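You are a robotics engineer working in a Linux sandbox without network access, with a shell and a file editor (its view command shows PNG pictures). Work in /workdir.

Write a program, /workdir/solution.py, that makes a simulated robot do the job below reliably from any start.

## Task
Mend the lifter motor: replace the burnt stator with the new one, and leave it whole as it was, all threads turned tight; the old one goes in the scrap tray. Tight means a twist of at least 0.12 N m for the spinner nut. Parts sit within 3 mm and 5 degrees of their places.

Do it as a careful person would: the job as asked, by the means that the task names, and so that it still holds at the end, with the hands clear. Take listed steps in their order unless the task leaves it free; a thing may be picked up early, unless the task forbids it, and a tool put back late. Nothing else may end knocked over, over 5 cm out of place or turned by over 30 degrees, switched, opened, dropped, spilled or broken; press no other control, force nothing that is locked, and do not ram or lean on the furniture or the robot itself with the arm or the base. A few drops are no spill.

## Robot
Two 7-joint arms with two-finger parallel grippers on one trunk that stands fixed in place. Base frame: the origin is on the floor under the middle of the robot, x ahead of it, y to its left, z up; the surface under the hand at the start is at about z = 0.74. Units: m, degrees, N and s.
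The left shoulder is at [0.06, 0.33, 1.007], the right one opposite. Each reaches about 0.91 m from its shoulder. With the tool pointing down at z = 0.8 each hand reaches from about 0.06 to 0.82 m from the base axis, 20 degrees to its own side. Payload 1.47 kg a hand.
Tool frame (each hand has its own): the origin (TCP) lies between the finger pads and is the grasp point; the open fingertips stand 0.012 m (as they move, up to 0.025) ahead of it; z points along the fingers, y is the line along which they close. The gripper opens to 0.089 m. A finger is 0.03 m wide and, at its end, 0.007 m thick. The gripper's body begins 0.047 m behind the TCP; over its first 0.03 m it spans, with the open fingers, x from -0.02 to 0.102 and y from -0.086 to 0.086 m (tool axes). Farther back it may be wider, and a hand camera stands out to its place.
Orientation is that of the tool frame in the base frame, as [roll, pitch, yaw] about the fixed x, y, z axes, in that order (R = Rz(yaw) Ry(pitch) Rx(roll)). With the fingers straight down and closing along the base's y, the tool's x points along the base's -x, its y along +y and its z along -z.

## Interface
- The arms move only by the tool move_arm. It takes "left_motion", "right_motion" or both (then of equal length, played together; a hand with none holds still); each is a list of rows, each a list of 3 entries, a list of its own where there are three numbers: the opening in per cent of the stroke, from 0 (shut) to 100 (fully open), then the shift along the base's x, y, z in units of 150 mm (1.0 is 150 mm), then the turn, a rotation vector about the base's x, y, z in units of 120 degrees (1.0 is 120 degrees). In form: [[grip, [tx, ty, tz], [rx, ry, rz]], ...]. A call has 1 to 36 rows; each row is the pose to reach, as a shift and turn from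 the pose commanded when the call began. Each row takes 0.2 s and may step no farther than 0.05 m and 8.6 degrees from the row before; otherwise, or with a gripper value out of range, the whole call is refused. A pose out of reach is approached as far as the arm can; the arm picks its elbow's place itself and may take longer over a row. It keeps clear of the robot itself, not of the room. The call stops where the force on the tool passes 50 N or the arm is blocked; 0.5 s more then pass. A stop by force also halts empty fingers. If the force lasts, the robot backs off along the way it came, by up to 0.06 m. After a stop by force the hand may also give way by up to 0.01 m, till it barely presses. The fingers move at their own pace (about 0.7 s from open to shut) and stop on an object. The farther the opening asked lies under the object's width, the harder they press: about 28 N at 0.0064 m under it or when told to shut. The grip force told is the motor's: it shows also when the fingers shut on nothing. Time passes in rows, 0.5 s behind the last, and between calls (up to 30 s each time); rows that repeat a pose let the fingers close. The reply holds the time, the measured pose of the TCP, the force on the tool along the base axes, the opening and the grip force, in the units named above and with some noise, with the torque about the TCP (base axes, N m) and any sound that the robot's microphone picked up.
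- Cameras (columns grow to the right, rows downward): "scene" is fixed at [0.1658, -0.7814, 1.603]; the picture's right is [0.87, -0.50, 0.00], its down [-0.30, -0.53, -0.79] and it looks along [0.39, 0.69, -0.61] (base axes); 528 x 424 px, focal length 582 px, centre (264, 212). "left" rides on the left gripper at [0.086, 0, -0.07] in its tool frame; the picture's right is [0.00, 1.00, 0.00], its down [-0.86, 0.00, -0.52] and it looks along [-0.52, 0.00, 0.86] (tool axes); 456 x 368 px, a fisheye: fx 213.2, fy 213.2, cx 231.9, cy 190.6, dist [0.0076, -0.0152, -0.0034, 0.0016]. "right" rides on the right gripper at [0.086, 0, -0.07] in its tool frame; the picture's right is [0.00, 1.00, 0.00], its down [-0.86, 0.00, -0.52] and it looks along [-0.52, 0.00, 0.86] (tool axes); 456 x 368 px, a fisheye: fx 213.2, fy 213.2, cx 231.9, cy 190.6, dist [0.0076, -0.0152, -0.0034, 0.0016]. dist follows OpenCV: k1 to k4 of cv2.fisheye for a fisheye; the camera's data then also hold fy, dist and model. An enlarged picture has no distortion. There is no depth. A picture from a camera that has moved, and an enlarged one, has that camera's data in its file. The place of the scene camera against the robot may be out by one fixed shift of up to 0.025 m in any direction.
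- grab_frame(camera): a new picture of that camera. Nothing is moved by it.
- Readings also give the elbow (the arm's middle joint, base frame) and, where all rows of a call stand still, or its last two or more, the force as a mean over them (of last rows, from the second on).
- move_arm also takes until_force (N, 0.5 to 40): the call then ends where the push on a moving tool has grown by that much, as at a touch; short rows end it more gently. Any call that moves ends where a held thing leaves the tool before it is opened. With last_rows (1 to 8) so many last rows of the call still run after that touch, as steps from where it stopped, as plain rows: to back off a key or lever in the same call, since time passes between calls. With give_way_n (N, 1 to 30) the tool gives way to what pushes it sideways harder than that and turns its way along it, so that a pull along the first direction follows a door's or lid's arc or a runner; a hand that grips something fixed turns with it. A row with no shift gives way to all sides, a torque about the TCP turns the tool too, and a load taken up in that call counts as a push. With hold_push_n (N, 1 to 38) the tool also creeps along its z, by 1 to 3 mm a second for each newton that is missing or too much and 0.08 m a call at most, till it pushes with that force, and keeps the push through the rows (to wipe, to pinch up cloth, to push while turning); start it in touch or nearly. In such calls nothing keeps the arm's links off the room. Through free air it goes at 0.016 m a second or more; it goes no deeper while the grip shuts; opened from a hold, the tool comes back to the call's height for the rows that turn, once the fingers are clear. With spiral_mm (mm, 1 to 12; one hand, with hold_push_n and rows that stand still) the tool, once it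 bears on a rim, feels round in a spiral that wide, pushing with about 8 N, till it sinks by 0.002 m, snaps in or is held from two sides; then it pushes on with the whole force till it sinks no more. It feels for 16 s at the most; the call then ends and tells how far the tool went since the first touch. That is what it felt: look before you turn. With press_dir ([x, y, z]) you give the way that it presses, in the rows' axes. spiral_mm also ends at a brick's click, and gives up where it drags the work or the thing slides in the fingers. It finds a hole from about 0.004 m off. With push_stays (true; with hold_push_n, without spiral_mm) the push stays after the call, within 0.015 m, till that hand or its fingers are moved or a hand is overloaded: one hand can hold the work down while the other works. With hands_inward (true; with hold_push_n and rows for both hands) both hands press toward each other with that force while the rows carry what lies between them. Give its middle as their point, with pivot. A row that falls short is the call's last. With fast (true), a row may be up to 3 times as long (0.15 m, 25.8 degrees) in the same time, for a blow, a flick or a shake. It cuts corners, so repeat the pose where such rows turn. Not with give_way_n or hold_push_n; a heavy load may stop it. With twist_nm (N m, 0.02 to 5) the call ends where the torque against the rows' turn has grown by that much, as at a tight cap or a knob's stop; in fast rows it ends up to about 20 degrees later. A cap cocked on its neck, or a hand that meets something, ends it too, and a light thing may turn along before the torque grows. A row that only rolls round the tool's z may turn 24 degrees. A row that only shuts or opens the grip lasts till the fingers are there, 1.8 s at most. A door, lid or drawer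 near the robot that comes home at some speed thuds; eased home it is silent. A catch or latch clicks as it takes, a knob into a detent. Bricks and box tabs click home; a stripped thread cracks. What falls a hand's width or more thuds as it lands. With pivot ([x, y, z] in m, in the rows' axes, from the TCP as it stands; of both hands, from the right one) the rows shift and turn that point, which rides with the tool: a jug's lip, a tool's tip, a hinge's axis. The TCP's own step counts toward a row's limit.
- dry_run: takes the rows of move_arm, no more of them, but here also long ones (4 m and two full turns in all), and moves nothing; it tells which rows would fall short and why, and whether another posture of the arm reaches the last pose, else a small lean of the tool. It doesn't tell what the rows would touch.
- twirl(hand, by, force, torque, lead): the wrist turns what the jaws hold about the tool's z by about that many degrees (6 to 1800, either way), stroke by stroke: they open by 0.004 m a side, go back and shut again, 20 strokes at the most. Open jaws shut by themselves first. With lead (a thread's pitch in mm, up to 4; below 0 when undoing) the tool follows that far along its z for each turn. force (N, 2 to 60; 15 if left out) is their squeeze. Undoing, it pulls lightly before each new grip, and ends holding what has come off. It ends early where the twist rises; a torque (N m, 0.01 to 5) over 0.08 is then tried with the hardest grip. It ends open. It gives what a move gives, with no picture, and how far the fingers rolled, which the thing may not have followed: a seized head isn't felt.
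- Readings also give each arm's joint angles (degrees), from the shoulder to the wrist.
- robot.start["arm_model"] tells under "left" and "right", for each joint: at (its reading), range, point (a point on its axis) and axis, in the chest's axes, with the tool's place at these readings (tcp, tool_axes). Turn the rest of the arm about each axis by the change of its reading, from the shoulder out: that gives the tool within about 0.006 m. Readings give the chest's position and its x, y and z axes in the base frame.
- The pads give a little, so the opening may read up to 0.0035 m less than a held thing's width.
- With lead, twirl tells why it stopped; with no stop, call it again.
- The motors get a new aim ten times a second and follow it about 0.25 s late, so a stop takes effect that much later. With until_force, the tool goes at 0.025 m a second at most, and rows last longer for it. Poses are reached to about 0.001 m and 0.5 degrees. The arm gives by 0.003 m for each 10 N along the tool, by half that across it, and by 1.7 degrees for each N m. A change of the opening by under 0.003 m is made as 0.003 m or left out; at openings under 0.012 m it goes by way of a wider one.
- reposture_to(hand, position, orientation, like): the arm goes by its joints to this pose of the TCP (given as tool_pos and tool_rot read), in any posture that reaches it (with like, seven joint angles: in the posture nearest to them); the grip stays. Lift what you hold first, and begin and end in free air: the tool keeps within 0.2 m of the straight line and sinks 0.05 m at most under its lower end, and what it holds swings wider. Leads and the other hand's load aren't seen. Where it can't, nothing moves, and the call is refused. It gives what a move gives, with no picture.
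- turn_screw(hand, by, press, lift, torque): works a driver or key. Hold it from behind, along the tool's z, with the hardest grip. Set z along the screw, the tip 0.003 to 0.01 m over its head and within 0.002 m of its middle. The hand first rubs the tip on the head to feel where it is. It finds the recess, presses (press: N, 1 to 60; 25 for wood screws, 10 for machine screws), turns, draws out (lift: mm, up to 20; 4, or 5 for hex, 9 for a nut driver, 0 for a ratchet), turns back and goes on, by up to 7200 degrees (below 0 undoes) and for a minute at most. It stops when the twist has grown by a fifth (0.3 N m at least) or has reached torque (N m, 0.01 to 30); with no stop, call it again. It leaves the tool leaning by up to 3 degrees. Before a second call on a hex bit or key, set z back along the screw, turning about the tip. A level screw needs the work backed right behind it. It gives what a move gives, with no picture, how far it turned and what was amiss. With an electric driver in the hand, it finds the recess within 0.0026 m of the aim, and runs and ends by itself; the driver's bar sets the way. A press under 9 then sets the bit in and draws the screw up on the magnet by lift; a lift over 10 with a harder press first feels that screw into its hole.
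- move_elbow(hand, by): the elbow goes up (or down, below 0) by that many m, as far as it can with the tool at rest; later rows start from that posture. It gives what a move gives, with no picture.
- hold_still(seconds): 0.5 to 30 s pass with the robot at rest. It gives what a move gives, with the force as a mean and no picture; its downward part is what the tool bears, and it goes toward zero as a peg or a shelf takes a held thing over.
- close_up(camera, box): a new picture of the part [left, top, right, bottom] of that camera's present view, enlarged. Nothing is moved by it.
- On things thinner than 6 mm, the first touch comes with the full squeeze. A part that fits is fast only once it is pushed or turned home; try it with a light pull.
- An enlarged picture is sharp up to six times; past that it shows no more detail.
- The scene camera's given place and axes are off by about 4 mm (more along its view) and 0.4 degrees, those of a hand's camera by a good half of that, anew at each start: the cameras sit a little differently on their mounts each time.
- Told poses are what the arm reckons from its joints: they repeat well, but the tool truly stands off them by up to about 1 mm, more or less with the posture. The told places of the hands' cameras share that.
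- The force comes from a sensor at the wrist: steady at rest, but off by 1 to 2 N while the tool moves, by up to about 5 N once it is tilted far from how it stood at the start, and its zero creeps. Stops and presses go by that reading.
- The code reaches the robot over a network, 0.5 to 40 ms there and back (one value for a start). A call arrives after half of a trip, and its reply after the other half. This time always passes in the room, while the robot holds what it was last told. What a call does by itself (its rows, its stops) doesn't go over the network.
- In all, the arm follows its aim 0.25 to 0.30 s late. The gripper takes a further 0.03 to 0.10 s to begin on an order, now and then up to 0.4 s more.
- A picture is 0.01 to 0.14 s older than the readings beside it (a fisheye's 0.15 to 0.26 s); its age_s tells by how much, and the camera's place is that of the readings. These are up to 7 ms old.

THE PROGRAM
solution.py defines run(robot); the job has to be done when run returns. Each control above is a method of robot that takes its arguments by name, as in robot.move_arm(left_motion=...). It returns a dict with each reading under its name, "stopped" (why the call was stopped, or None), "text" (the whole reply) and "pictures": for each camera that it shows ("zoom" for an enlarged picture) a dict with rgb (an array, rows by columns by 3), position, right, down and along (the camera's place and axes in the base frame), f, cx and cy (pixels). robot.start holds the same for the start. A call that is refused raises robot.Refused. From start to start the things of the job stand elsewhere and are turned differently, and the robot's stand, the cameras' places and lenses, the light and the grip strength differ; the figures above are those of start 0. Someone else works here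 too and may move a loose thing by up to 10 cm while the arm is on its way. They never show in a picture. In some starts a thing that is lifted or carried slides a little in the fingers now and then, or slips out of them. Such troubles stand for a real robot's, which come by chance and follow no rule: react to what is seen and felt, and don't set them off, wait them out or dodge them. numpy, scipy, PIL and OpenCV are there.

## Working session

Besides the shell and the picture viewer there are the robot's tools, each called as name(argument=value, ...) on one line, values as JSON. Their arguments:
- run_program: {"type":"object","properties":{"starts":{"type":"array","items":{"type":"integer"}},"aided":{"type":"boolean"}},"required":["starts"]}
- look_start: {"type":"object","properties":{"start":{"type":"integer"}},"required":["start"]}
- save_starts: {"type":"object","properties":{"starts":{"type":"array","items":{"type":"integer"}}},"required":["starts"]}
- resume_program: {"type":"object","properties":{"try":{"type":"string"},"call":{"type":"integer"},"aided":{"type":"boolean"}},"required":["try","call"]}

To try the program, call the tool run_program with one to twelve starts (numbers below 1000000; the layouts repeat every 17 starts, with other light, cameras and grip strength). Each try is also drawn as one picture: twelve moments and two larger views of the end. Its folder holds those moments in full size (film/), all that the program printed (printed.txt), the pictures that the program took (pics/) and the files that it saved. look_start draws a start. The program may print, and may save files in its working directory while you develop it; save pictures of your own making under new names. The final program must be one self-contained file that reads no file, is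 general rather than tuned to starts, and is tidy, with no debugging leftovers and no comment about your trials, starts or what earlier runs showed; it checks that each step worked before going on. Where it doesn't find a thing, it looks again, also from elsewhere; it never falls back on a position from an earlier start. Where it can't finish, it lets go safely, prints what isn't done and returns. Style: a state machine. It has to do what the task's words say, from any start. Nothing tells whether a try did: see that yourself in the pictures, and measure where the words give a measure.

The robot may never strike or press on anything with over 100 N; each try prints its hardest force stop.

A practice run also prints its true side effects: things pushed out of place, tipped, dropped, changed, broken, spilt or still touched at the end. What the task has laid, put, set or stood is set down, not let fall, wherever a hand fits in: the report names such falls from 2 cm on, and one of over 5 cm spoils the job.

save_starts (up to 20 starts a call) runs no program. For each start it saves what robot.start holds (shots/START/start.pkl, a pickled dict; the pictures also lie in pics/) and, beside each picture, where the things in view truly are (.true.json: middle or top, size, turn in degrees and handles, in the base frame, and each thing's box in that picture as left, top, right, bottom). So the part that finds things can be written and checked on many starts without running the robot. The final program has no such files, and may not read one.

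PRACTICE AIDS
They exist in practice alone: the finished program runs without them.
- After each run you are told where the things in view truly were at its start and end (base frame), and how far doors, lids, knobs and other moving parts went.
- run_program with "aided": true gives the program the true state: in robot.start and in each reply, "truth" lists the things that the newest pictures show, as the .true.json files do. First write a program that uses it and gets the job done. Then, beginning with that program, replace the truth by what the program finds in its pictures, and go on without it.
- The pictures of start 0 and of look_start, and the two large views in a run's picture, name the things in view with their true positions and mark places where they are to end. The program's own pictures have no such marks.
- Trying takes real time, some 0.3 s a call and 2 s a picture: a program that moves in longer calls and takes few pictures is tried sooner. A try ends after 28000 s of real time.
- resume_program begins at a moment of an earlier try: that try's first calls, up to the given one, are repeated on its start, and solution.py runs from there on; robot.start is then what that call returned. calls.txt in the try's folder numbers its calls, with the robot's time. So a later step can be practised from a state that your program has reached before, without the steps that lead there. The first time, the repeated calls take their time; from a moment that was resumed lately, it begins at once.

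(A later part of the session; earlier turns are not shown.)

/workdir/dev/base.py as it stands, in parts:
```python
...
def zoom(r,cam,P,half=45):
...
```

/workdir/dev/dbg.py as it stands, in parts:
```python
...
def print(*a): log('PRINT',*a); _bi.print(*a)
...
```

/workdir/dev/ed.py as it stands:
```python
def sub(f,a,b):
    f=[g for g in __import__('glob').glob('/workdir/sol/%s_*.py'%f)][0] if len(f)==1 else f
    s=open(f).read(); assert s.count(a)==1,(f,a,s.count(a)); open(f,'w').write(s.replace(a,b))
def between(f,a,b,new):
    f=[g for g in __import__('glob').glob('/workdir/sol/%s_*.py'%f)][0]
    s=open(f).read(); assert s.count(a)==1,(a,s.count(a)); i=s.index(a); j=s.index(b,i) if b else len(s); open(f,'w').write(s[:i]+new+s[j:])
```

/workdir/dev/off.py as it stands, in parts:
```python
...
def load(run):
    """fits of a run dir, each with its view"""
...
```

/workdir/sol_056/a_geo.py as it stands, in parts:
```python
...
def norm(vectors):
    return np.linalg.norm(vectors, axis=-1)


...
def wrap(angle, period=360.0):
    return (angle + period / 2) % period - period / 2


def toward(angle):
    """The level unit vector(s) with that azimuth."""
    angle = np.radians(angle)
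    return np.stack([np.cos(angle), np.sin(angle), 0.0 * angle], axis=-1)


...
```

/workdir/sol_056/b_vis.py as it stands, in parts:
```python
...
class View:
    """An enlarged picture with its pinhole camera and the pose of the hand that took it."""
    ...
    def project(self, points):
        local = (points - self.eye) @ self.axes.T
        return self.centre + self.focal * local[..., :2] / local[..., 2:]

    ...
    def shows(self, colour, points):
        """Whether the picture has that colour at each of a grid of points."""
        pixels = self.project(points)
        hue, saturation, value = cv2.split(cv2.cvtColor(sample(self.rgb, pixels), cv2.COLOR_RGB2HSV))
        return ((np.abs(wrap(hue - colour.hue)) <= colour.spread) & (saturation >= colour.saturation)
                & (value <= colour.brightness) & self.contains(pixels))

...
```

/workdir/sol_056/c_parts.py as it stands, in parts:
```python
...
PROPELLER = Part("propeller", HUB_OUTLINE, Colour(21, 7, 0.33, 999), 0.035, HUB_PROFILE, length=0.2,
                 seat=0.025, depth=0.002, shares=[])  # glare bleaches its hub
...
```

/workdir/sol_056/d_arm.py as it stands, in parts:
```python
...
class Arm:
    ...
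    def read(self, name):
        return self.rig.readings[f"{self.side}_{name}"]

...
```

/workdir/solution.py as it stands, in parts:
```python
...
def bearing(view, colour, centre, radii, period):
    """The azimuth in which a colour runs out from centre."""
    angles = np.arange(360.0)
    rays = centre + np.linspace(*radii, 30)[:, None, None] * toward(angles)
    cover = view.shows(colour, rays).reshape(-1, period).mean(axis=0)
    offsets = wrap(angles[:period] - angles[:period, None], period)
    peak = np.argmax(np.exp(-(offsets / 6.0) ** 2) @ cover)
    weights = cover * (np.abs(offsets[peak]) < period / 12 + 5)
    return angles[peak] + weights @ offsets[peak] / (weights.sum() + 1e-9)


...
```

```bash
cd /workdir && sed -n 1,140p sol/g_job.py; sed -n 95,150p sol/f_work.py
```

```text
# ----------------------------------------------------------------------------- the job

class State(Enum):
    SURVEY = "find the motor"
    REVIEW = "look the board over"
    SEARCH = "find the {}"
    RIGHT = "stand the {} up"
    MOVE = "move the {} to a free place"
    SHOVE = "push the {} into the open"
    UNSCREW = "unscrew the {}"
    LIFT_OFF = "lift off the {}"
    PULL_OFF = "pull off the {}"
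    SCRAP = "lay the {} in the scrap tray"
    FIT = "fit the {}"
    ALIGN = "turn the {} as it was"
    SNAP = "snap the {} home"
    TIGHTEN = "tighten the {}"
    INSPECT = "inspect the work"
    DONE = "done"


ATTEMPTS = 8
BELL_TOP = 0.0178
THREAD_PITCH = 0.001
THREAD_LENGTH = 0.006
TIGHTENING_TORQUE = 0.2
YAW_TOLERANCE = 3.5
NUDGES = MM * np.array([(0, 0, 0), (1.2, 0, 0), (-1.2, 0, 0), (0, 1.2, 0), (0, -1.2, 0),
                        (2.4, 0, 0), (-2.4, 0, 0)])


class Job(Worker):
    """The state machine. What is known of the bench decides which state comes next."""

    def __init__(self, robot):
        super().__init__(robot)
        self.done = set()
        self.attempts = Counter()
        self.propeller_yaw = None
        self.handlers = {
            State.SURVEY: self.survey, State.REVIEW: self.review, State.SEARCH: self.find,
            State.RIGHT: self.relocate, State.MOVE: self.relocate, State.SHOVE: self.shove,
            State.UNSCREW: self.unscrew, State.LIFT_OFF: self.lift_off, State.PULL_OFF: self.pull_off,
            State.SCRAP: self.scrap, State.FIT: self.fit, State.ALIGN: self.align,
            State.SNAP: self.snap, State.TIGHTEN: self.tighten, State.INSPECT: self.inspect}

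    def old_yaw(self, part):
        """How a part, or the one that it replaces, was turned on the motor."""
        return self.propeller_yaw if part is PROPELLER else self.bench.yaws[BURNT if part is NEW else part]

    def skew(self, part):
        """How far the new stator's teeth, or the propeller's blades, are turned from how they were."""
        return wrap(self.bench.yaws[part] - self.old_yaw(part), 30 if part is NEW else 180)

    def step(self):
        """The step of the repair that is due, and the part that it is about."""
        mounted = self.bench.mounted
        if BURNT in mounted[:-1]:
            return {NUT: State.UNSCREW, BELL: State.PULL_OFF}.get(mounted[-1], State.LIFT_OFF), mounted[-1]
        if State.SCRAP not in self.done:
            return State.SCRAP, BURNT
        if BELL in mounted and State.SNAP not in self.done:
            return State.SNAP, BELL
        for part, fastener in (NEW, BELL), (PROPELLER, NUT):
            if part in mounted and fastener not in mounted and abs(self.skew(part)) > YAW_TOLERANCE:
                if self.attempts[State.ALIGN, part] < ATTEMPTS / 2:
                    return State.ALIGN if part is mounted[-1] else State.LIFT_OFF, mounted[-1]
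        for part in (WASHER, NUT) if BELL in mounted else ():
            if self.bench.under_blades(part, self.arms):
                return (State.LIFT_OFF, mounted[-1]) if PROPELLER in mounted else (State.MOVE, part)
        if len(mounted) < len(NEW_BUILD):
            return State.FIT, NEW_BUILD[len(mounted)]
        return next((state for state in (State.TIGHTEN, State.INSPECT) if state not in self.done), State.DONE), NUT

    def due(self):
        """The next state: the step that is due, or what has to be put right before it."""
        bench = self.bench
        if State.SURVEY not in self.done:
            return State.SURVEY, BELL
        state, part = self.step()
        if state is not State.DONE and State.REVIEW not in self.done:
            return State.REVIEW, part
        for other, pose in bench.loose.items():
            if pose.pos[2] > bench.motor.pos[2] + 0.01:  # it has come to lie on the motor
                state, part = State.MOVE, other
        for needed in (part, TRAY) if state is State.SCRAP else (part,):
            if not bench.knows(needed):
                return State.SEARCH, needed
        if part in bench.loose:
            if bench.pick_up(part, self.arms):
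                return State.RIGHT if bench.loose[part].tilt > FALLEN else state, part
            if not (part is BURNT and bench.in_tray(part)):
                blocker = bench.blocker(part, self.arms)
                return (State.MOVE, blocker) if blocker else (State.SHOVE, part)
        return state, part

    def run(self):
        state, part = self.due()
        while state is not State.DONE and self.attempts[state, part] < ATTEMPTS:
            self.attempts[state, part] += state is not State.REVIEW
            self.done.discard(State.REVIEW)
            try:
                self.handlers[state](part)
            except Trouble as trouble:
                print(f"Setback while trying to {state.value.format(part.name)}: {trouble}.")
                self.recover()
            self.relax()
            state, part = self.due()
        for arm in self.arms:
            with suppress(Trouble):
                self.travel(arm, arm.home)
        if state is State.DONE:
            print("The motor is mended, and the burnt stator lies in the scrap tray.")
        else:
            print(f"Not done: could not {state.value.format(part.name)}, nor do what follows.")

    def recover(self):
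        """Free the hands: lift them clear, and lay down what is still held."""
        with suppress(Trouble):
            if self.hold:
                self.check_hold()
        for arm in sorted(self.arms, key=lambda arm: arm is self.helper):
            with suppress(Trouble):
                if not (self.hold and self.hold.arm is arm) and arm.opening < arm.gap - 3 * MM:
                    arm.grip(arm.gap + FINGER_PLAY)
                arm.move(self.above(arm.aim))
        self.helper = None
        for lay_down in (self.park, self.park, self.park, self.let_down):
            self.relax()
            with suppress(Trouble):
                if self.hold:
                    lay_down()

    def relax(self):
        for arm in self.arms:
            with suppress(Trouble):
                if arm.cramped:
                    arm.relax()

            return part.flipped(pose), certainty
        size = part.length if part is TRAY else np.hypot(part.width, part.height)
        view = arm.look(guesses[0].raised(part.height / 2).pos, size + 2 * radius + 0.01)
        spin = 8 if part in (BELL, TRAY) else 0
        spread = np.array([0.003, 0.003, 0.005, 8, 8, spin])
        free = max((match(part.outline, view, list(group), radius, spread)
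                    for _, group in itertools.groupby(guesses, lambda guess: round(guess.tilt))),
                   key=lambda fit: fit.support)
        level = part.at_rest(free.pose)
        middle, height = part.middle(level), part.middle(self.bench.grounded(part, level))[2]
        grounded = level + (view.hit(view.project(middle), height) - middle)
        swing = 8 if level.tilt > FALLEN else spin
        fits = [refine(part.outline, [view], pose, np.array([0.003, 0.003, rise, 0, 0, swing]), np.eye(3))
                for pose, rise in ((grounded, 0.0002), (level, 0.004))]
        fits.append(free)
        pose = likeliest(fits[:1] + [fit for fit in fits if not self.bench.sunk(part, fit.pose)], 0.08).pose
        certainty = part.has_colour(view, pose) * max(fit.support for fit in fits) / part.clarity
        if pose.tilt > FALLEN:
            certainty *= 0.88  # a side view has few edges, so other things match it more easily
        elif part in (NEW, BURNT):
            pose = teeth(view, pose)
        elif part is PROPELLER and certainty > LIKELY:
            pose = self.blades(arm, pose)
        return pose, certainty

    def inverted(self, arm, part, pose):
        """Whether a flat part shows the bevel of its underside."""
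        if not part.bevel or pose.tilt > FALLEN:
            return False
        bevel = Outline([rim(part.bevel, part.height / MM, ANY, count=60)])
        view = arm.look(pose.raised(part.height).pos, 0.04)
        return refine(bevel, [view], pose, np.array([0.0001] * 2 + [0] * 4), spans=(3, 3)).support > 0.2

    def blades(self, arm, hub):
        """The propeller's pose, turned by the least angle that puts its tips on its x axis."""
        middle = PROPELLER.middle(hub)
        tips = bearing(arm.look(middle, 0.24), PROPELLER.colour, middle, (0.07, 0.097), 180)
        return Pose(hub.pos, turn(wrap(tips - hub.yaw, 180) * UP) @ hub.rot)

    def candidates(self, view, part, any_colour):
        """Rough poses of what may be the part: near the board, and no picture on the leaflet."""
        bench, board = self.bench, self.bench.board()
        ignore = bench.things() if any_colour else bench.lookalikes(part)
        for pose in patches(view, part, board.pos[2] + part.waist, ignore, any_colour):
            ahead, aside, _ = board.inverse()(pose.pos) / [*BOARD_HALF, 1.0]
            if -2.3 < ahead < 1.1 and abs(aside) < 2.0:
                middle = view.hit(view.project(pose.pos), bench.floor(pose.pos) + part.waist)
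                yield Pose(middle, pose.rot).raised(-part.waist)

    def sightings(self, part, last_seen):
        """Look where the part was last; then fly over the table for its colour, or else its size."""
        tried = []
        if last_seen:
            yield self.identify(part, Pose(part.middle(last_seen), last_seen.upright().rot).raised(-part.waist))
        for point in self.bench.board()(SEARCH_POINTS):
            view = self.overlook(point)
```

```bash
cd /workdir && ls; ls dev; ls runs | tail -30; cat dev/build.py
```

```text
dev
m.png
m0.png
m1.png
m_nut.png
m_washer.png
pics
runs
shots
sol
sol_022
sol_044
sol_049
sol_056
solution.py
start0
base.py
bell.pkl
build.py
calib.py
collect.py
cover.pkl
dbg.py
drops.py
drops2.py
e1.py
e2.py
e3.py
e4.py
e5.py
e6.py
e7.py
e8.py
ed.py
ev.py
ev2.py
ev2s.py
ev3.py
ev4.py
exp_nut.py
fing.py
handov.py
last.py
lay.py
lg.sh
meas.py
mont.py
off.py
prof.py
scan.py
t2.py
t3.py
t4.py
t5.py
t_base.py
t_bell.py
t_bell2.py
t_lean.py
t_nudge.py
t_odd.py
t_patch.py
t_right.py
t_right2.py
t_shares.py
t_sight.py
t_spots.py
util.py
vw.py
x1.py
x2.py
x_drag.py
x_look.py
x_pull.py
x_pyaw.py
x_tip.py
052_start506
053_start506
054_start600
054_start601
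054_start602
054_start603
054_start604
054_start605
054_start606
054_start607
054_start608
054_start609
054_start610
054_start611
055_start611
056_start611
057_start700
057_start701
057_start702
057_start703
057_start704
057_start705
057_start706
057_start707
057_start708
057_start709
057_start710
057_start711
058_start704
058_start706
# build.py [clean] | [RUN N] [exp.py]
import sys,glob,pickle,base64
s=''.join(open(f).read() for f in sorted(glob.glob('/workdir/sol/?_*.py')))
a=sys.argv[1:]
if a!=['clean']:
    s+=open('/workdir/dev/dbg.py').read()
    if a and not a[0].endswith('.py'):
        snap=pickle.load(open(glob.glob('/workdir/runs/%s*/dbg.pkl'%a[0])[0],'rb'))[0][int(a[1])]
        s+='_RESUME=%r\n'%base64.b64encode(pickle.dumps(snap))
    if a and a[-1].endswith('.py'): s+=open(a[-1]).read()
open('/workdir/solution.py','w').write(s); compile(s,'s','exec'); print(len(s.split('\n')),'lines')
```

```bash
cd /workdir && cat dev/x_pyaw.py | head -40; cat dev/off.py | head -50; ls runs/054_start610 runs/054_start610/pics | head -60; sed -n 1,80p sol/b_vis.py
```

```text
def _EXPERIMENT(j):
    c=Rig.call; last=[None]
    def cc(self,control,**kw):
        r=c(self,control,**kw); o=_T.get('lifter propeller'); b=_T.get('new stator')
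        if o and (o['yaw'],b and b['yaw'])!=last[0]: last[0]=(o['yaw'],b and b['yaw']); log('PYAW',_N[0],control,last[0])
        return r
    Rig.call=cc
    f=j.fit; once={}
    def f2(part):
        f(part)
        if part in (WASHER,PROPELLER) and part not in once: once[part]=1; j.bench.yaws[PROPELLER]+=(8 if part is WASHER else -40)
    j.handlers[State.FIT]=lambda part:(log('STATE',_N[0],'FIT',part.name),f2(part))
    j.run()
import glob,pickle,json,cv2,numpy as np
exec(''.join(open(f).read() for f in sorted(glob.glob('/workdir/sol/?_*.py'))))
np.set_printoptions(precision=4,suppress=True,linewidth=200)
def load(run):
    """fits of a run dir, each with its view"""
    d=run if '/' in run else glob.glob('/workdir/runs/%s*'%run)[0]
    snap,fits=pickle.load(open(d+'/dbg.pkl','rb'))
    if fits and 'pic' not in fits[0]:
        calls=[int(l.split()[0]) for l in open(d+'/calls.txt') if 'close_up' in l]
        pics=dict(zip(calls,sorted(glob.glob(d+'/pics/*zoom.png'))))
    for f in fits:
        if 'pic' in f: p=dict(f['pic']); p['rgb']=cv2.imdecode(p['rgb'],1)
        else:
            p=json.load(open(pics[f['n']][:-3]+'json')); p['rgb']=cv2.imread(pics[f['n']])[:,:,::-1]
        f['view']=View(p,f['eye'],Pose(*f['tool'])); f['P']=Pose(*f['pose']); f['run']=d.split('/')[-1]
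    return fits
def draw(view,outline,pose,txt=''):
    im=np.clip(view.rgb[:,:,::-1],0,255).astype(np.uint8).copy()
    for u,w in view.project(outline.trace(pose,view)[0]):
        if abs(u)<2000 and abs(w)<2000: cv2.circle(im,(int(round(u)),int(round(w))),1,(0,255,0),-1)
    cv2.putText(im,txt,(3,18),0,0.6,(0,255,255),2); return im
import sys; sys.path.insert(0,'/workdir/dev'); from mont import mont
def pic(run,n):
    d=glob.glob('/workdir/runs/%s'%run)[0]
    calls=[int(l.split()[0]) for l in open(d+'/calls.txt') if 'close_up' in l]
    f=dict(zip(calls,sorted(glob.glob(d+'/pics/*zoom.png'))))[min(c for c in calls if c>=n)]
    p=json.load(open(f[:-3]+'json')); p['rgb']=cv2.imread(f)[:,:,::-1]
    return View(p,np.array(p['position']),None)
runs/054_start610:
calls.txt
dbg.pkl
film
film.png
fit_003.jpg
fit_006.jpg
fit_009.jpg
fit_011.jpg
fit_019.jpg
fit_027.jpg
fit_034.jpg
fit_037.jpg
fit_045.jpg
fit_052.jpg
fit_063.jpg
fit_070.jpg
fit_078.jpg
fit_085.jpg
fit_094.jpg
fit_101.jpg
fit_108.jpg
fit_120.jpg
fit_128.jpg
fit_135.jpg
fit_138.jpg
fit_145.jpg
fit_148.jpg
fit_154.jpg
fit_156.jpg
fit_165.jpg
fit_168.jpg
fit_174.jpg
fit_176.jpg
fit_185.jpg
fit_194.jpg
fit_198.jpg
fit_205.jpg
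fit_207.jpg
fit_216.jpg
fit_221.jpg
fit_224.jpg
fit_230.jpg
fit_232.jpg
fit_239.jpg
fit_244.jpg
fit_247.jpg
fit_253.jpg
fit_255.jpg
fit_265.jpg
fit_273.jpg
fit_282.jpg
log.txt
pics
printed.txt
solution.py

runs/054_start610/pics:
000_left.json
000_left.png

# ----------------------------------------------------------------------------- vision

# Weights of R, G and B whose sum falls when an edge is crossed outward. ANY takes any edge.
BLUE, RED = np.array([(-1, 0, 1), (1, -1.3, 0.3)], float)
LIGHT, STEEL, DARK = np.array([(0.33, 0.33, 0.33), (0, 0, 1), (-1, 0, 0)], float)
ANY = np.zeros(3)
# Where an edge is seen from: how far out, and how far up, the face beside it looks.
ALL, NEAR, FAR, TOP = (0, 0), (1, 0), (-1, 0), (0, 1)

Colour = namedtuple("Colour", "hue spread saturation brightness")
Edge = namedtuple("Edge", "points tangents outward tints facing")
Fit = namedtuple("Fit", "pose support")


class View:
    """An enlarged picture with its pinhole camera and the pose of the hand that took it."""

    def __init__(self, picture, eye, tool, balance=1.0):
        self.eye, self.tool = eye, tool
        self.axes = np.array([picture["right"], picture["down"], picture["along"]], float)
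        self.focal = picture["f"]
        self.centre = np.array([picture["cx"], picture["cy"]])
        rgb = (picture["rgb"] * np.asarray(balance)).astype(np.float32)
        gain = 200.0 / max(float(np.percentile(rgb.max(axis=2), 90)), 80.0)
        self.rgb = cv2.GaussianBlur(gain * rgb, (0, 0), 1.0)
        self.size = np.array(rgb.shape[1::-1])

    def project(self, points):
        local = (points - self.eye) @ self.axes.T
        return self.centre + self.focal * local[..., :2] / local[..., 2:]

    def hit(self, pixel, height):
        """Where the ray through a pixel meets a level plane."""
        ray = np.append((np.array(pixel) - self.centre) / self.focal, 1.0) @ self.axes
        return self.eye + ray * (height - self.eye[2]) / ray[2]

    def scale(self, point):
        """Pixels per metre at that point."""
        return self.focal / ((point - self.eye) @ self.axes[2])

    def contains(self, pixels):
        return np.all((pixels > 1) & (pixels < self.size - 2), axis=-1)

    def balance(self, points):
        """Make grey what most of the points show; tells the gains."""
        pixels = self.project(points)
        grey = np.median(sample(self.rgb, pixels[None])[0, self.contains(pixels)], axis=0) + 1.0
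        self.rgb *= grey.mean() / grey
        return grey.mean() / grey

    def shows(self, colour, points):
        """Whether the picture has that colour at each of a grid of points."""
        pixels = self.project(points)
        hue, saturation, value = cv2.split(cv2.cvtColor(sample(self.rgb, pixels), cv2.COLOR_RGB2HSV))
        return ((np.abs(wrap(hue - colour.hue)) <= colour.spread) & (saturation >= colour.saturation)
                & (value <= colour.brightness) & self.contains(pixels))

    def stands_out(self, points):
        """Whether the picture differs from its surroundings at each of a grid of points."""
        pixels = self.project(points)
        rgb = np.minimum(sample(self.rgb, pixels), 255).astype(np.uint8)
        return (norm(rgb - cv2.medianBlur(rgb, 41).astype(float)) > 45) & self.contains(pixels)

    def behind_fingers(self, points):
        """Whether the wide open fingers hide each point."""
        eye, rays = self.tool.inverse()(self.eye), (points - self.eye) @ self.tool.rot
        by_tips = eye + rays * (0.012 - eye[2]) / rays[..., 2:]
        return (by_tips[..., 0] < 0.018) & (np.abs(by_tips[..., 1]) > 0.042)

    def slopes(self, points, normals):
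        """How fast each point's image runs along its normal as the point moves."""
        local = (points - self.eye) @ self.axes.T
        radial = -np.sum(normals * local[:, :2], axis=1) / local[:, 2]
        return self.focal / local[:, 2:] * np.column_stack([normals, radial]) @ self.axes


def sample(image, pixels):
    pixels = pixels.astype(np.float32)
    return cv2.remap(image, pixels[..., 0], pixels[..., 1], cv2.INTER_LINEAR,
```

```bash
cd /workdir && cat > dev/t_bear.py <<'E'
exec(open('/workdir/dev/off.py').read())
def bear(view, colour, centre, radii, period, win):
    angles = np.arange(360.0)
    rays = centre + np.linspace(*radii, 30)[:, None, None] * toward(angles)
    cover = view.shows(colour, rays).reshape(-1, period).mean(axis=0)
    offsets = wrap(angles[:period] - angles[:period, None], period)
    peak = np.argmax(np.exp(-(offsets / 6.0) ** 2) @ cover)
    weights = cover * (np.abs(offsets[peak]) < win)
    return angles[peak] + weights @ offsets[peak] / (weights.sum() + 1e-9), cover, peak
import re
for d in sorted(glob.glob('runs/054_start*')):
    fits=pickle.load(open(d+'/dbg.pkl','rb'))[1]
    # first propeller fit
    f=[f for f in fits if 'prop' in str(f.get('name',''))]
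    print(d,len(fits),fits[0].keys()); break
E
python dev/t_bear.py; grep -n -i "prop" runs/054_start610/log.txt | head -10; cat runs/054_start610/pics/024_zoom.json
```

```text
runs/054_start600 47 dict_keys(['sup', 'pic', 'guess', 'n', 'name', 'eye', 'tool', 'pose', 'truth', 'by'])
92: state 81 REVIEW propeller t 353.6
94:STATE 83 LIFT_OFF propeller t 356.1
95:  PLAN propeller (29.2, 'left', 'head', 266, 'lean', 0, 'off', 0, 'turn', 0.0)
105:  94 FIT measure_hold propeller 0.75 [0.6488 0.2702 0.7763] tilt 0.7 yaw -179.6 moved [-0.6  0.1  0.2] 
106:  HOLD propeller True 0.72*/0.68 0.72*/0.75 shift [-0.6 -0.1 -0. ] turn 0.0 
219: state 189 REVIEW propeller t 553.0
224:  PLAN propeller (29.0, 'left', 'head', 0, 'lean', 0, 'off', 0, 'turn', 0.0)
225:STATE 192 FIT propeller t 557.5
226:  PLAN propeller (29.1, 'left', 'head', 0, 'lean', 0, 'off', 0, 'turn', 0.0)
228:  194 FIT <genexpr> propeller 0.92 [0.6501 0.27   0.755 ] tilt 0.3 yaw -179.6 moved [ 0.9 -0.8  1.4] 
{"position": [0.7189, 0.0459, 0.9578], "right": [-0.3951, -0.9186, 0.0013], "down": [-0.7881, 0.3397, 0.5135], "along": [-0.4721, 0.2019, -0.8582], "f": 275.2, "cx": 227.6, "cy": 236.7, "age_s": 0.185}
```

```bash
cd /workdir && cat > dev/t_bear.py <<'E'
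exec(open('/workdir/dev/off.py').read())
def bear(view, colour, centre, radii, period, win):
    angles = np.arange(360.0)
    rays = centre + np.linspace(*radii, 30)[:, None, None] * toward(angles)
    cover = view.shows(colour, rays).reshape(-1, period).mean(axis=0)
    offsets = wrap(angles[:period] - angles[:period, None], period)
    peak = np.argmax(np.exp(-(offsets / 6.0) ** 2) @ cover)
    weights = cover * (np.abs(offsets[peak]) < win)
    return angles[peak] + weights @ offsets[peak] / (weights.sum() + 1e-9), cover, peak
for d in sorted(glob.glob('runs/054_start*')+glob.glob('runs/051_start*')+glob.glob('runs/058_start*')):
    fits=pickle.load(open(d+'/dbg.pkl','rb'))[1]
    out=[]
    # motor centre from first fits
    mot=[f for f in fits if f['name']=='bell'] or fits
    c=np.array(mot[0]['pose'][0],float); c[2]=0.808
    for fn in sorted(glob.glob(d+'/pics/*zoom.png')):
        p=json.load(open(fn[:-3]+'json'))
        if not 230<p['f']<330: continue
        p['rgb']=cv2.imread(fn)[:,:,::-1]
        v=View(p,np.array(p['position']),None)
        if np.linalg.norm(v.project(c)-v.size/2)>25: continue
        r=[bear(v,PROPELLER.colour,c,(0.07,0.097),180,w) for w in (20,12,10,8)]
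        out.append((fn[-12:-9],[round(x[0],1) for x in r]))
        if '610' in d: print((r[0][1][60:120]*10).round().astype(int))
    print(d[5:],out)
E
python dev/t_bear.py
```

```text
051_start500 [('024', [np.float64(88.4), np.float64(88.7), np.float64(88.7), np.float64(88.7)]), ('098', [np.float64(92.6), np.float64(90.1), np.float64(90.1), np.float64(90.2)]), ('247', [np.float64(91.1), np.float64(88.7), np.float64(88.7), np.float64(88.8)])]
051_start501 [('024', [np.float64(88.3), np.float64(88.3), np.float64(88.3), np.float64(88.7)]), ('094', [np.float64(88.8), np.float64(88.8), np.float64(88.8), np.float64(88.8)]), ('249', [np.float64(88.9), np.float64(88.9), np.float64(88.9), np.float64(88.9)])]
051_start502 [('024', [np.float64(88.4), np.float64(88.4), np.float64(88.4), np.float64(88.6)]), ('257', [np.float64(97.2), np.float64(97.2), np.float64(97.2), np.float64(97.2)])]
051_start503 [('024', [np.float64(89.0), np.float64(89.0), np.float64(89.0), np.float64(89.0)]), ('099', [np.float64(88.0), np.float64(88.9), np.float64(88.9), np.float64(88.9)]), ('237', [np.float64(87.7), np.float64(88.0), np.float64(88.0), np.float64(88.0)])]
051_start504 [('024', [np.float64(88.8), np.float64(88.8), np.float64(88.8), np.float64(88.8)]), ('099', [np.float64(87.9), np.float64(89.5), np.float64(89.4), np.float64(89.1)]), ('253', [np.float64(88.8), np.float64(89.1), np.float64(89.1), np.float64(88.9)])]
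051_start505 [('024', [np.float64(89.4), np.float64(88.8), np.float64(88.8), np.float64(89.0)]), ('096', [np.float64(85.5), np.float64(89.6), np.float64(89.5), np.float64(89.2)])]
051_start506 [('024', [np.float64(88.6), np.float64(88.6), np.float64(88.6), np.float64(88.6)]), ('103', [np.float64(91.0), np.float64(89.1), np.float64(89.1), np.float64(89.0)]), ('243', [np.float64(90.6), np.float64(88.6), np.float64(88.6), np.float64(88.7)])]
051_start507 [('024', [np.float64(88.7), np.float64(88.8), np.float64(88.8), np.float64(88.9)]), ('093', [np.float64(91.3), np.float64(89.1), np.float64(89.1), np.float64(89.2)]), ('236', [np.float64(91.3), np.float64(88.6), np.float64(88.7), np.float64(88.9)])]
051_start508 [('024', [np.float64(85.6), np.float64(87.8), np.float64(88.2), np.float64(88.8)]), ('101', [np.float64(89.3), np.float64(89.4), np.float64(89.4), np.float64(89.3)]), ('261', [np.float64(88.4), np.float64(86.4), np.float64(86.4), np.float64(86.5)])]
051_start509 [('024', [np.float64(89.0), np.float64(88.8), np.float64(88.7), np.float64(88.7)])]
051_start510 [('024', [np.float64(88.5), np.float64(88.5), np.float64(88.5), np.float64(88.5)]), ('102', [np.float64(88.7), np.float64(89.1), np.float64(89.1), np.float64(89.1)]), ('247', [np.float64(88.8), np.float64(88.5), np.float64(88.5), np.float64(88.6)])]
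051_start511 [('024', [np.float64(87.8), np.float64(88.1), np.float64(88.3), np.float64(88.5)]), ('096', [np.float64(85.0), np.float64(88.9), np.float64(89.0), np.float64(88.9)]), ('262', [np.float64(88.0), np.float64(89.0), np.float64(89.0), np.float64(88.9)])]
054_start600 [('024', [np.float64(88.6), np.float64(88.7), np.float64(88.7), np.float64(88.7)]), ('102', [np.float64(88.8), np.float64(89.8), np.float64(89.8), np.float64(89.7)]), ('242', [np.float64(89.0), np.float64(89.1), np.float64(89.1), np.float64(89.0)]), ('245', [np.float64(88.9), np.float64(88.9), np.float64(88.9), np.float64(89.0)]), ('269', [np.float64(89.1), np.float64(89.1), np.float64(89.1), np.float64(89.1)])]
054_start601 [('024', [np.float64(88.4), np.float64(88.4), np.float64(88.4), np.float64(88.6)]), ('099', [np.float64(88.5), np.float64(89.0), np.float64(89.0), np.float64(88.9)]), ('238', [np.float64(90.6), np.float64(89.2), np.float64(89.2), np.float64(89.2)]), ('241', [np.float64(89.0), np.float64(88.8), np.float64(88.8), np.float64(88.8)]), ('265', [np.float64(89.8), np.float64(89.4), np.float64(89.3), np.float64(89.3)])]
054_start602 [('024', [np.float64(88.1), np.float64(88.4), np.float64(88.4), np.float64(88.6)]), ('098', [np.float64(91.9), np.float64(89.5), np.float64(89.5), np.float64(89.6)]), ('236', [np.float64(90.6), np.float64(88.5), np.float64(88.5), np.float64(88.7)]), ('239', [np.float64(88.9), np.float64(89.0), np.float64(88.8), np.float64(88.6)]), ('272', [np.float64(89.3), np.float64(89.2), np.float64(88.9), np.float64(88.8)])]
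054_start603 [('024', [np.float64(88.7), np.float64(88.6), np.float64(88.6), np.float64(88.7)]), ('096', [np.float64(89.1), np.float64(88.9), np.float64(88.9), np.float64(88.9)]), ('261', [np.float64(90.6), np.float64(89.1), np.float64(89.1), np.float64(89.1)]), ('283', [np.float64(90.0), np.float64(89.1), np.float64(89.1), np.float64(89.1)])]
054_start604 [('024', [np.float64(88.5), np.float64(88.7), np.float64(88.7), np.float64(88.7)]), ('099', [np.float64(87.0), np.float64(89.8), np.float64(89.6), np.float64(89.3)]), ('271', [np.float64(91.4), np.float64(91.4), np.float64(91.4), np.float64(91.4)]), ('305', [np.float64(91.4), np.float64(91.4), np.float64(91.4), np.float64(91.3)])]
054_start605 [('024', [np.float64(88.3), np.float64(88.6), np.float64(88.6), np.float64(88.7)]), ('097', [np.float64(91.4), np.float64(89.6), np.float64(89.6), np.float64(89.6)]), ('251', [np.float64(89.3), np.float64(89.2), np.float64(89.2), np.float64(89.2)]), ('254', [np.float64(89.2), np.float64(89.4), np.float64(89.3), np.float64(89.1)]), ('278', [np.float64(89.3), np.float64(89.3), np.float64(89.2), np.float64(89.0)])]
054_start606 [('024', [np.float64(88.2), np.float64(88.2), np.float64(88.2), np.float64(88.3)]), ('100', [np.float64(89.4), np.float64(89.4), np.float64(89.4), np.float64(89.3)]), ('253', [np.float64(88.8), np.float64(88.8), np.float64(88.8), np.float64(88.8)]), ('256', [np.float64(88.1), np.float64(88.1), np.float64(88.1), np.float64(88.1)]), ('281', [np.float64(88.2), np.float64(88.2), np.float64(88.2), np.float64(88.2)])]
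054_start607 [('024', [np.float64(88.4), np.float64(88.5), np.float64(88.5), np.float64(88.6)]), ('098', [np.float64(89.9), np.float64(89.1), np.float64(89.1), np.float64(89.1)]), ('245', [np.float64(91.0), np.float64(88.8), np.float64(88.8), np.float64(88.9)]), ('248', [np.float64(90.2), np.float64(88.9), np.float64(88.8), np.float64(88.7)]), ('272', [np.float64(90.2), np.float64(89.4), np.float64(89.1), np.float64(89.0)])]
054_start608 [('024', [np.float64(88.5), np.float64(88.5), np.float64(88.5), np.float64(88.5)]), ('105', [np.float64(90.5), np.float64(89.0), np.float64(89.0), np.float64(89.2)]), ('247', [np.float64(88.4), np.float64(88.4), np.float64(88.4), np.float64(88.3)]), ('271', [np.float64(88.5), np.float64(88.5), np.float64(88.4), np.float64(88.3)])]
054_start609 [('024', [np.float64(88.7), np.float64(88.7), np.float64(88.7), np.float64(88.7)]), ('097', [np.float64(90.0), np.float64(89.2), np.float64(89.2), np.float64(89.2)]), ('237', [np.float64(90.1), np.float64(88.4), np.float64(88.4), np.float64(88.5)]), ('240', [np.float64(89.1), np.float64(88.3), np.float64(88.3), np.float64(88.3)]), ('264', [np.float64(88.4), np.float64(88.3), np.float64(88.3), np.float64(88.3)])]
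[ 0  0  0  0  0  0  0  0  0  2  3  3  3  2  2  2  2  2  2  2  2  2  4  4  5  8  9 10 10 10 10 10 10  8  3  1  0  0  0  0  0  0  0  0  0  0  0  0  0  0  0  0  0  0  0  0  0  0  0  0]
[ 2  3  4  5  7  6  6  6  5  3  1  1  2  2  2  2  0  0  0  0  0  1  1  2  4  7  8 10 10 10 10 10 10 10  6  2  1  1  1  0  0  0  0  1  4  5  5  5  4  2  2  2  2  2  3  3  2  2  2  2]
[ 2  2  3  3  4  5  5  4  2  0  0  0  0  0  0  0  0  1  2  2  4  6  8  9 10 10 10 10 10  8  5  2  0  0  0  0  1  0  0  0  0  0  0  3  3  3  3  2  1  2  2  2  1  2  0  0  0  1  2  3]
[ 0  0  0  0  0  0  0  0  0  0  0  0  1  0  0  0  0  0  1  3  5  7  9 10 10 10 10 10 10  6  5  3  2  0  0  0  0  0  0  1  0  1  0  0  0  0  0  0  0  0  0  0  0  0  0  0  0  0  0  0]
[ 0  0  0  0  0  0  0  0  0  0  0  0  0  1  0  0  0  0  1  2  4  6  8  9 10 10 10 10 10 10  6  4  2  0  1  0  1  1  1  0  0  0  0  0  0  0  0  0  0  0  0  0  0  0  0  0  0  0  0  0]
054_start610 [('024', [np.float64(85.6), np.float64(87.8), np.float64(88.1), np.float64(88.3)]), ('104', [np.float64(91.0), np.float64(89.4), np.float64(89.4), np.float64(89.3)]), ('241', [np.float64(84.3), np.float64(85.1), np.float64(85.0), np.float64(85.1)]), ('244', [np.float64(85.3), np.float64(84.9), np.float64(85.0), np.float64(85.0)]), ('268', [np.float64(85.7), np.float64(85.7), np.float64(85.6), np.float64(85.5)])]
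054_start611 [('024', [np.float64(88.8), np.float64(88.5), np.float64(88.4), np.float64(88.4)]), ('265', [np.float64(89.5), np.float64(89.5), np.float64(89.5), np.float64(89.6)]), ('288', [np.float64(89.9), np.float64(89.9), np.float64(89.9), np.float64(89.9)])]
058_start704 [('024', [np.float64(88.5), np.float64(88.5), np.float64(88.5), np.float64(88.6)]), ('097', [np.float64(89.0), np.float64(88.9), np.float64(88.9), np.float64(88.8)]), ('252', [np.float64(94.4), np.float64(92.8), np.float64(92.8), np.float64(92.8)]), ('255', [np.float64(93.3), np.float64(93.2), np.float64(93.1), np.float64(93.1)]), ('261', [np.float64(92.6), np.float64(92.6), np.float64(92.6), np.float64(92.7)]), ('270', [np.float64(90.2), np.float64(89.5), np.float64(89.2), np.float64(89.1)]), ('304', [np.float64(90.6), np.float64(89.7), np.float64(89.4), np.float64(89.2)])]
058_start706 [('024', [np.float64(88.6), np.float64(88.6), np.float64(88.6), np.float64(88.6)]), ('096', [np.float64(89.6), np.float64(89.6), np.float64(89.6), np.float64(89.4)]), ('237', [np.float64(90.2), np.float64(90.0), np.float64(90.0), np.float64(90.0)]), ('241', [np.float64(89.9), np.float64(89.9), np.float64(89.9), np.float64(89.9)]), ('264', [np.float64(89.9), np.float64(89.9), np.float64(89.9), np.float64(89.9)])]
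```

```bash
cd /workdir && python - <<'E'
exec(open('dev/ed.py').read())
sub('b','weights = cover * (np.abs(offsets[peak]) < period / 12 + 5)','weights = cover * (np.abs(offsets[peak]) < 10)')
sub('g','YAW_TOLERANCE = 3.5','YAW_TOLERANCE = 2.5')
E
diff -r sol sol_056; python dev/build.py clean; grep -n -i "dbg\|debug\|pickle\|open(" solution.py | head
```

```text
diff -r sol/b_vis.py sol_056/b_vis.py
254c254
<     weights = cover * (np.abs(offsets[peak]) < 10)
---
>     weights = cover * (np.abs(offsets[peak]) < period / 12 + 5)
diff -r sol/g_job.py sol_056/g_job.py
28c28
< YAW_TOLERANCE = 2.5
---
> YAW_TOLERANCE = 3.5
1881 lines
```

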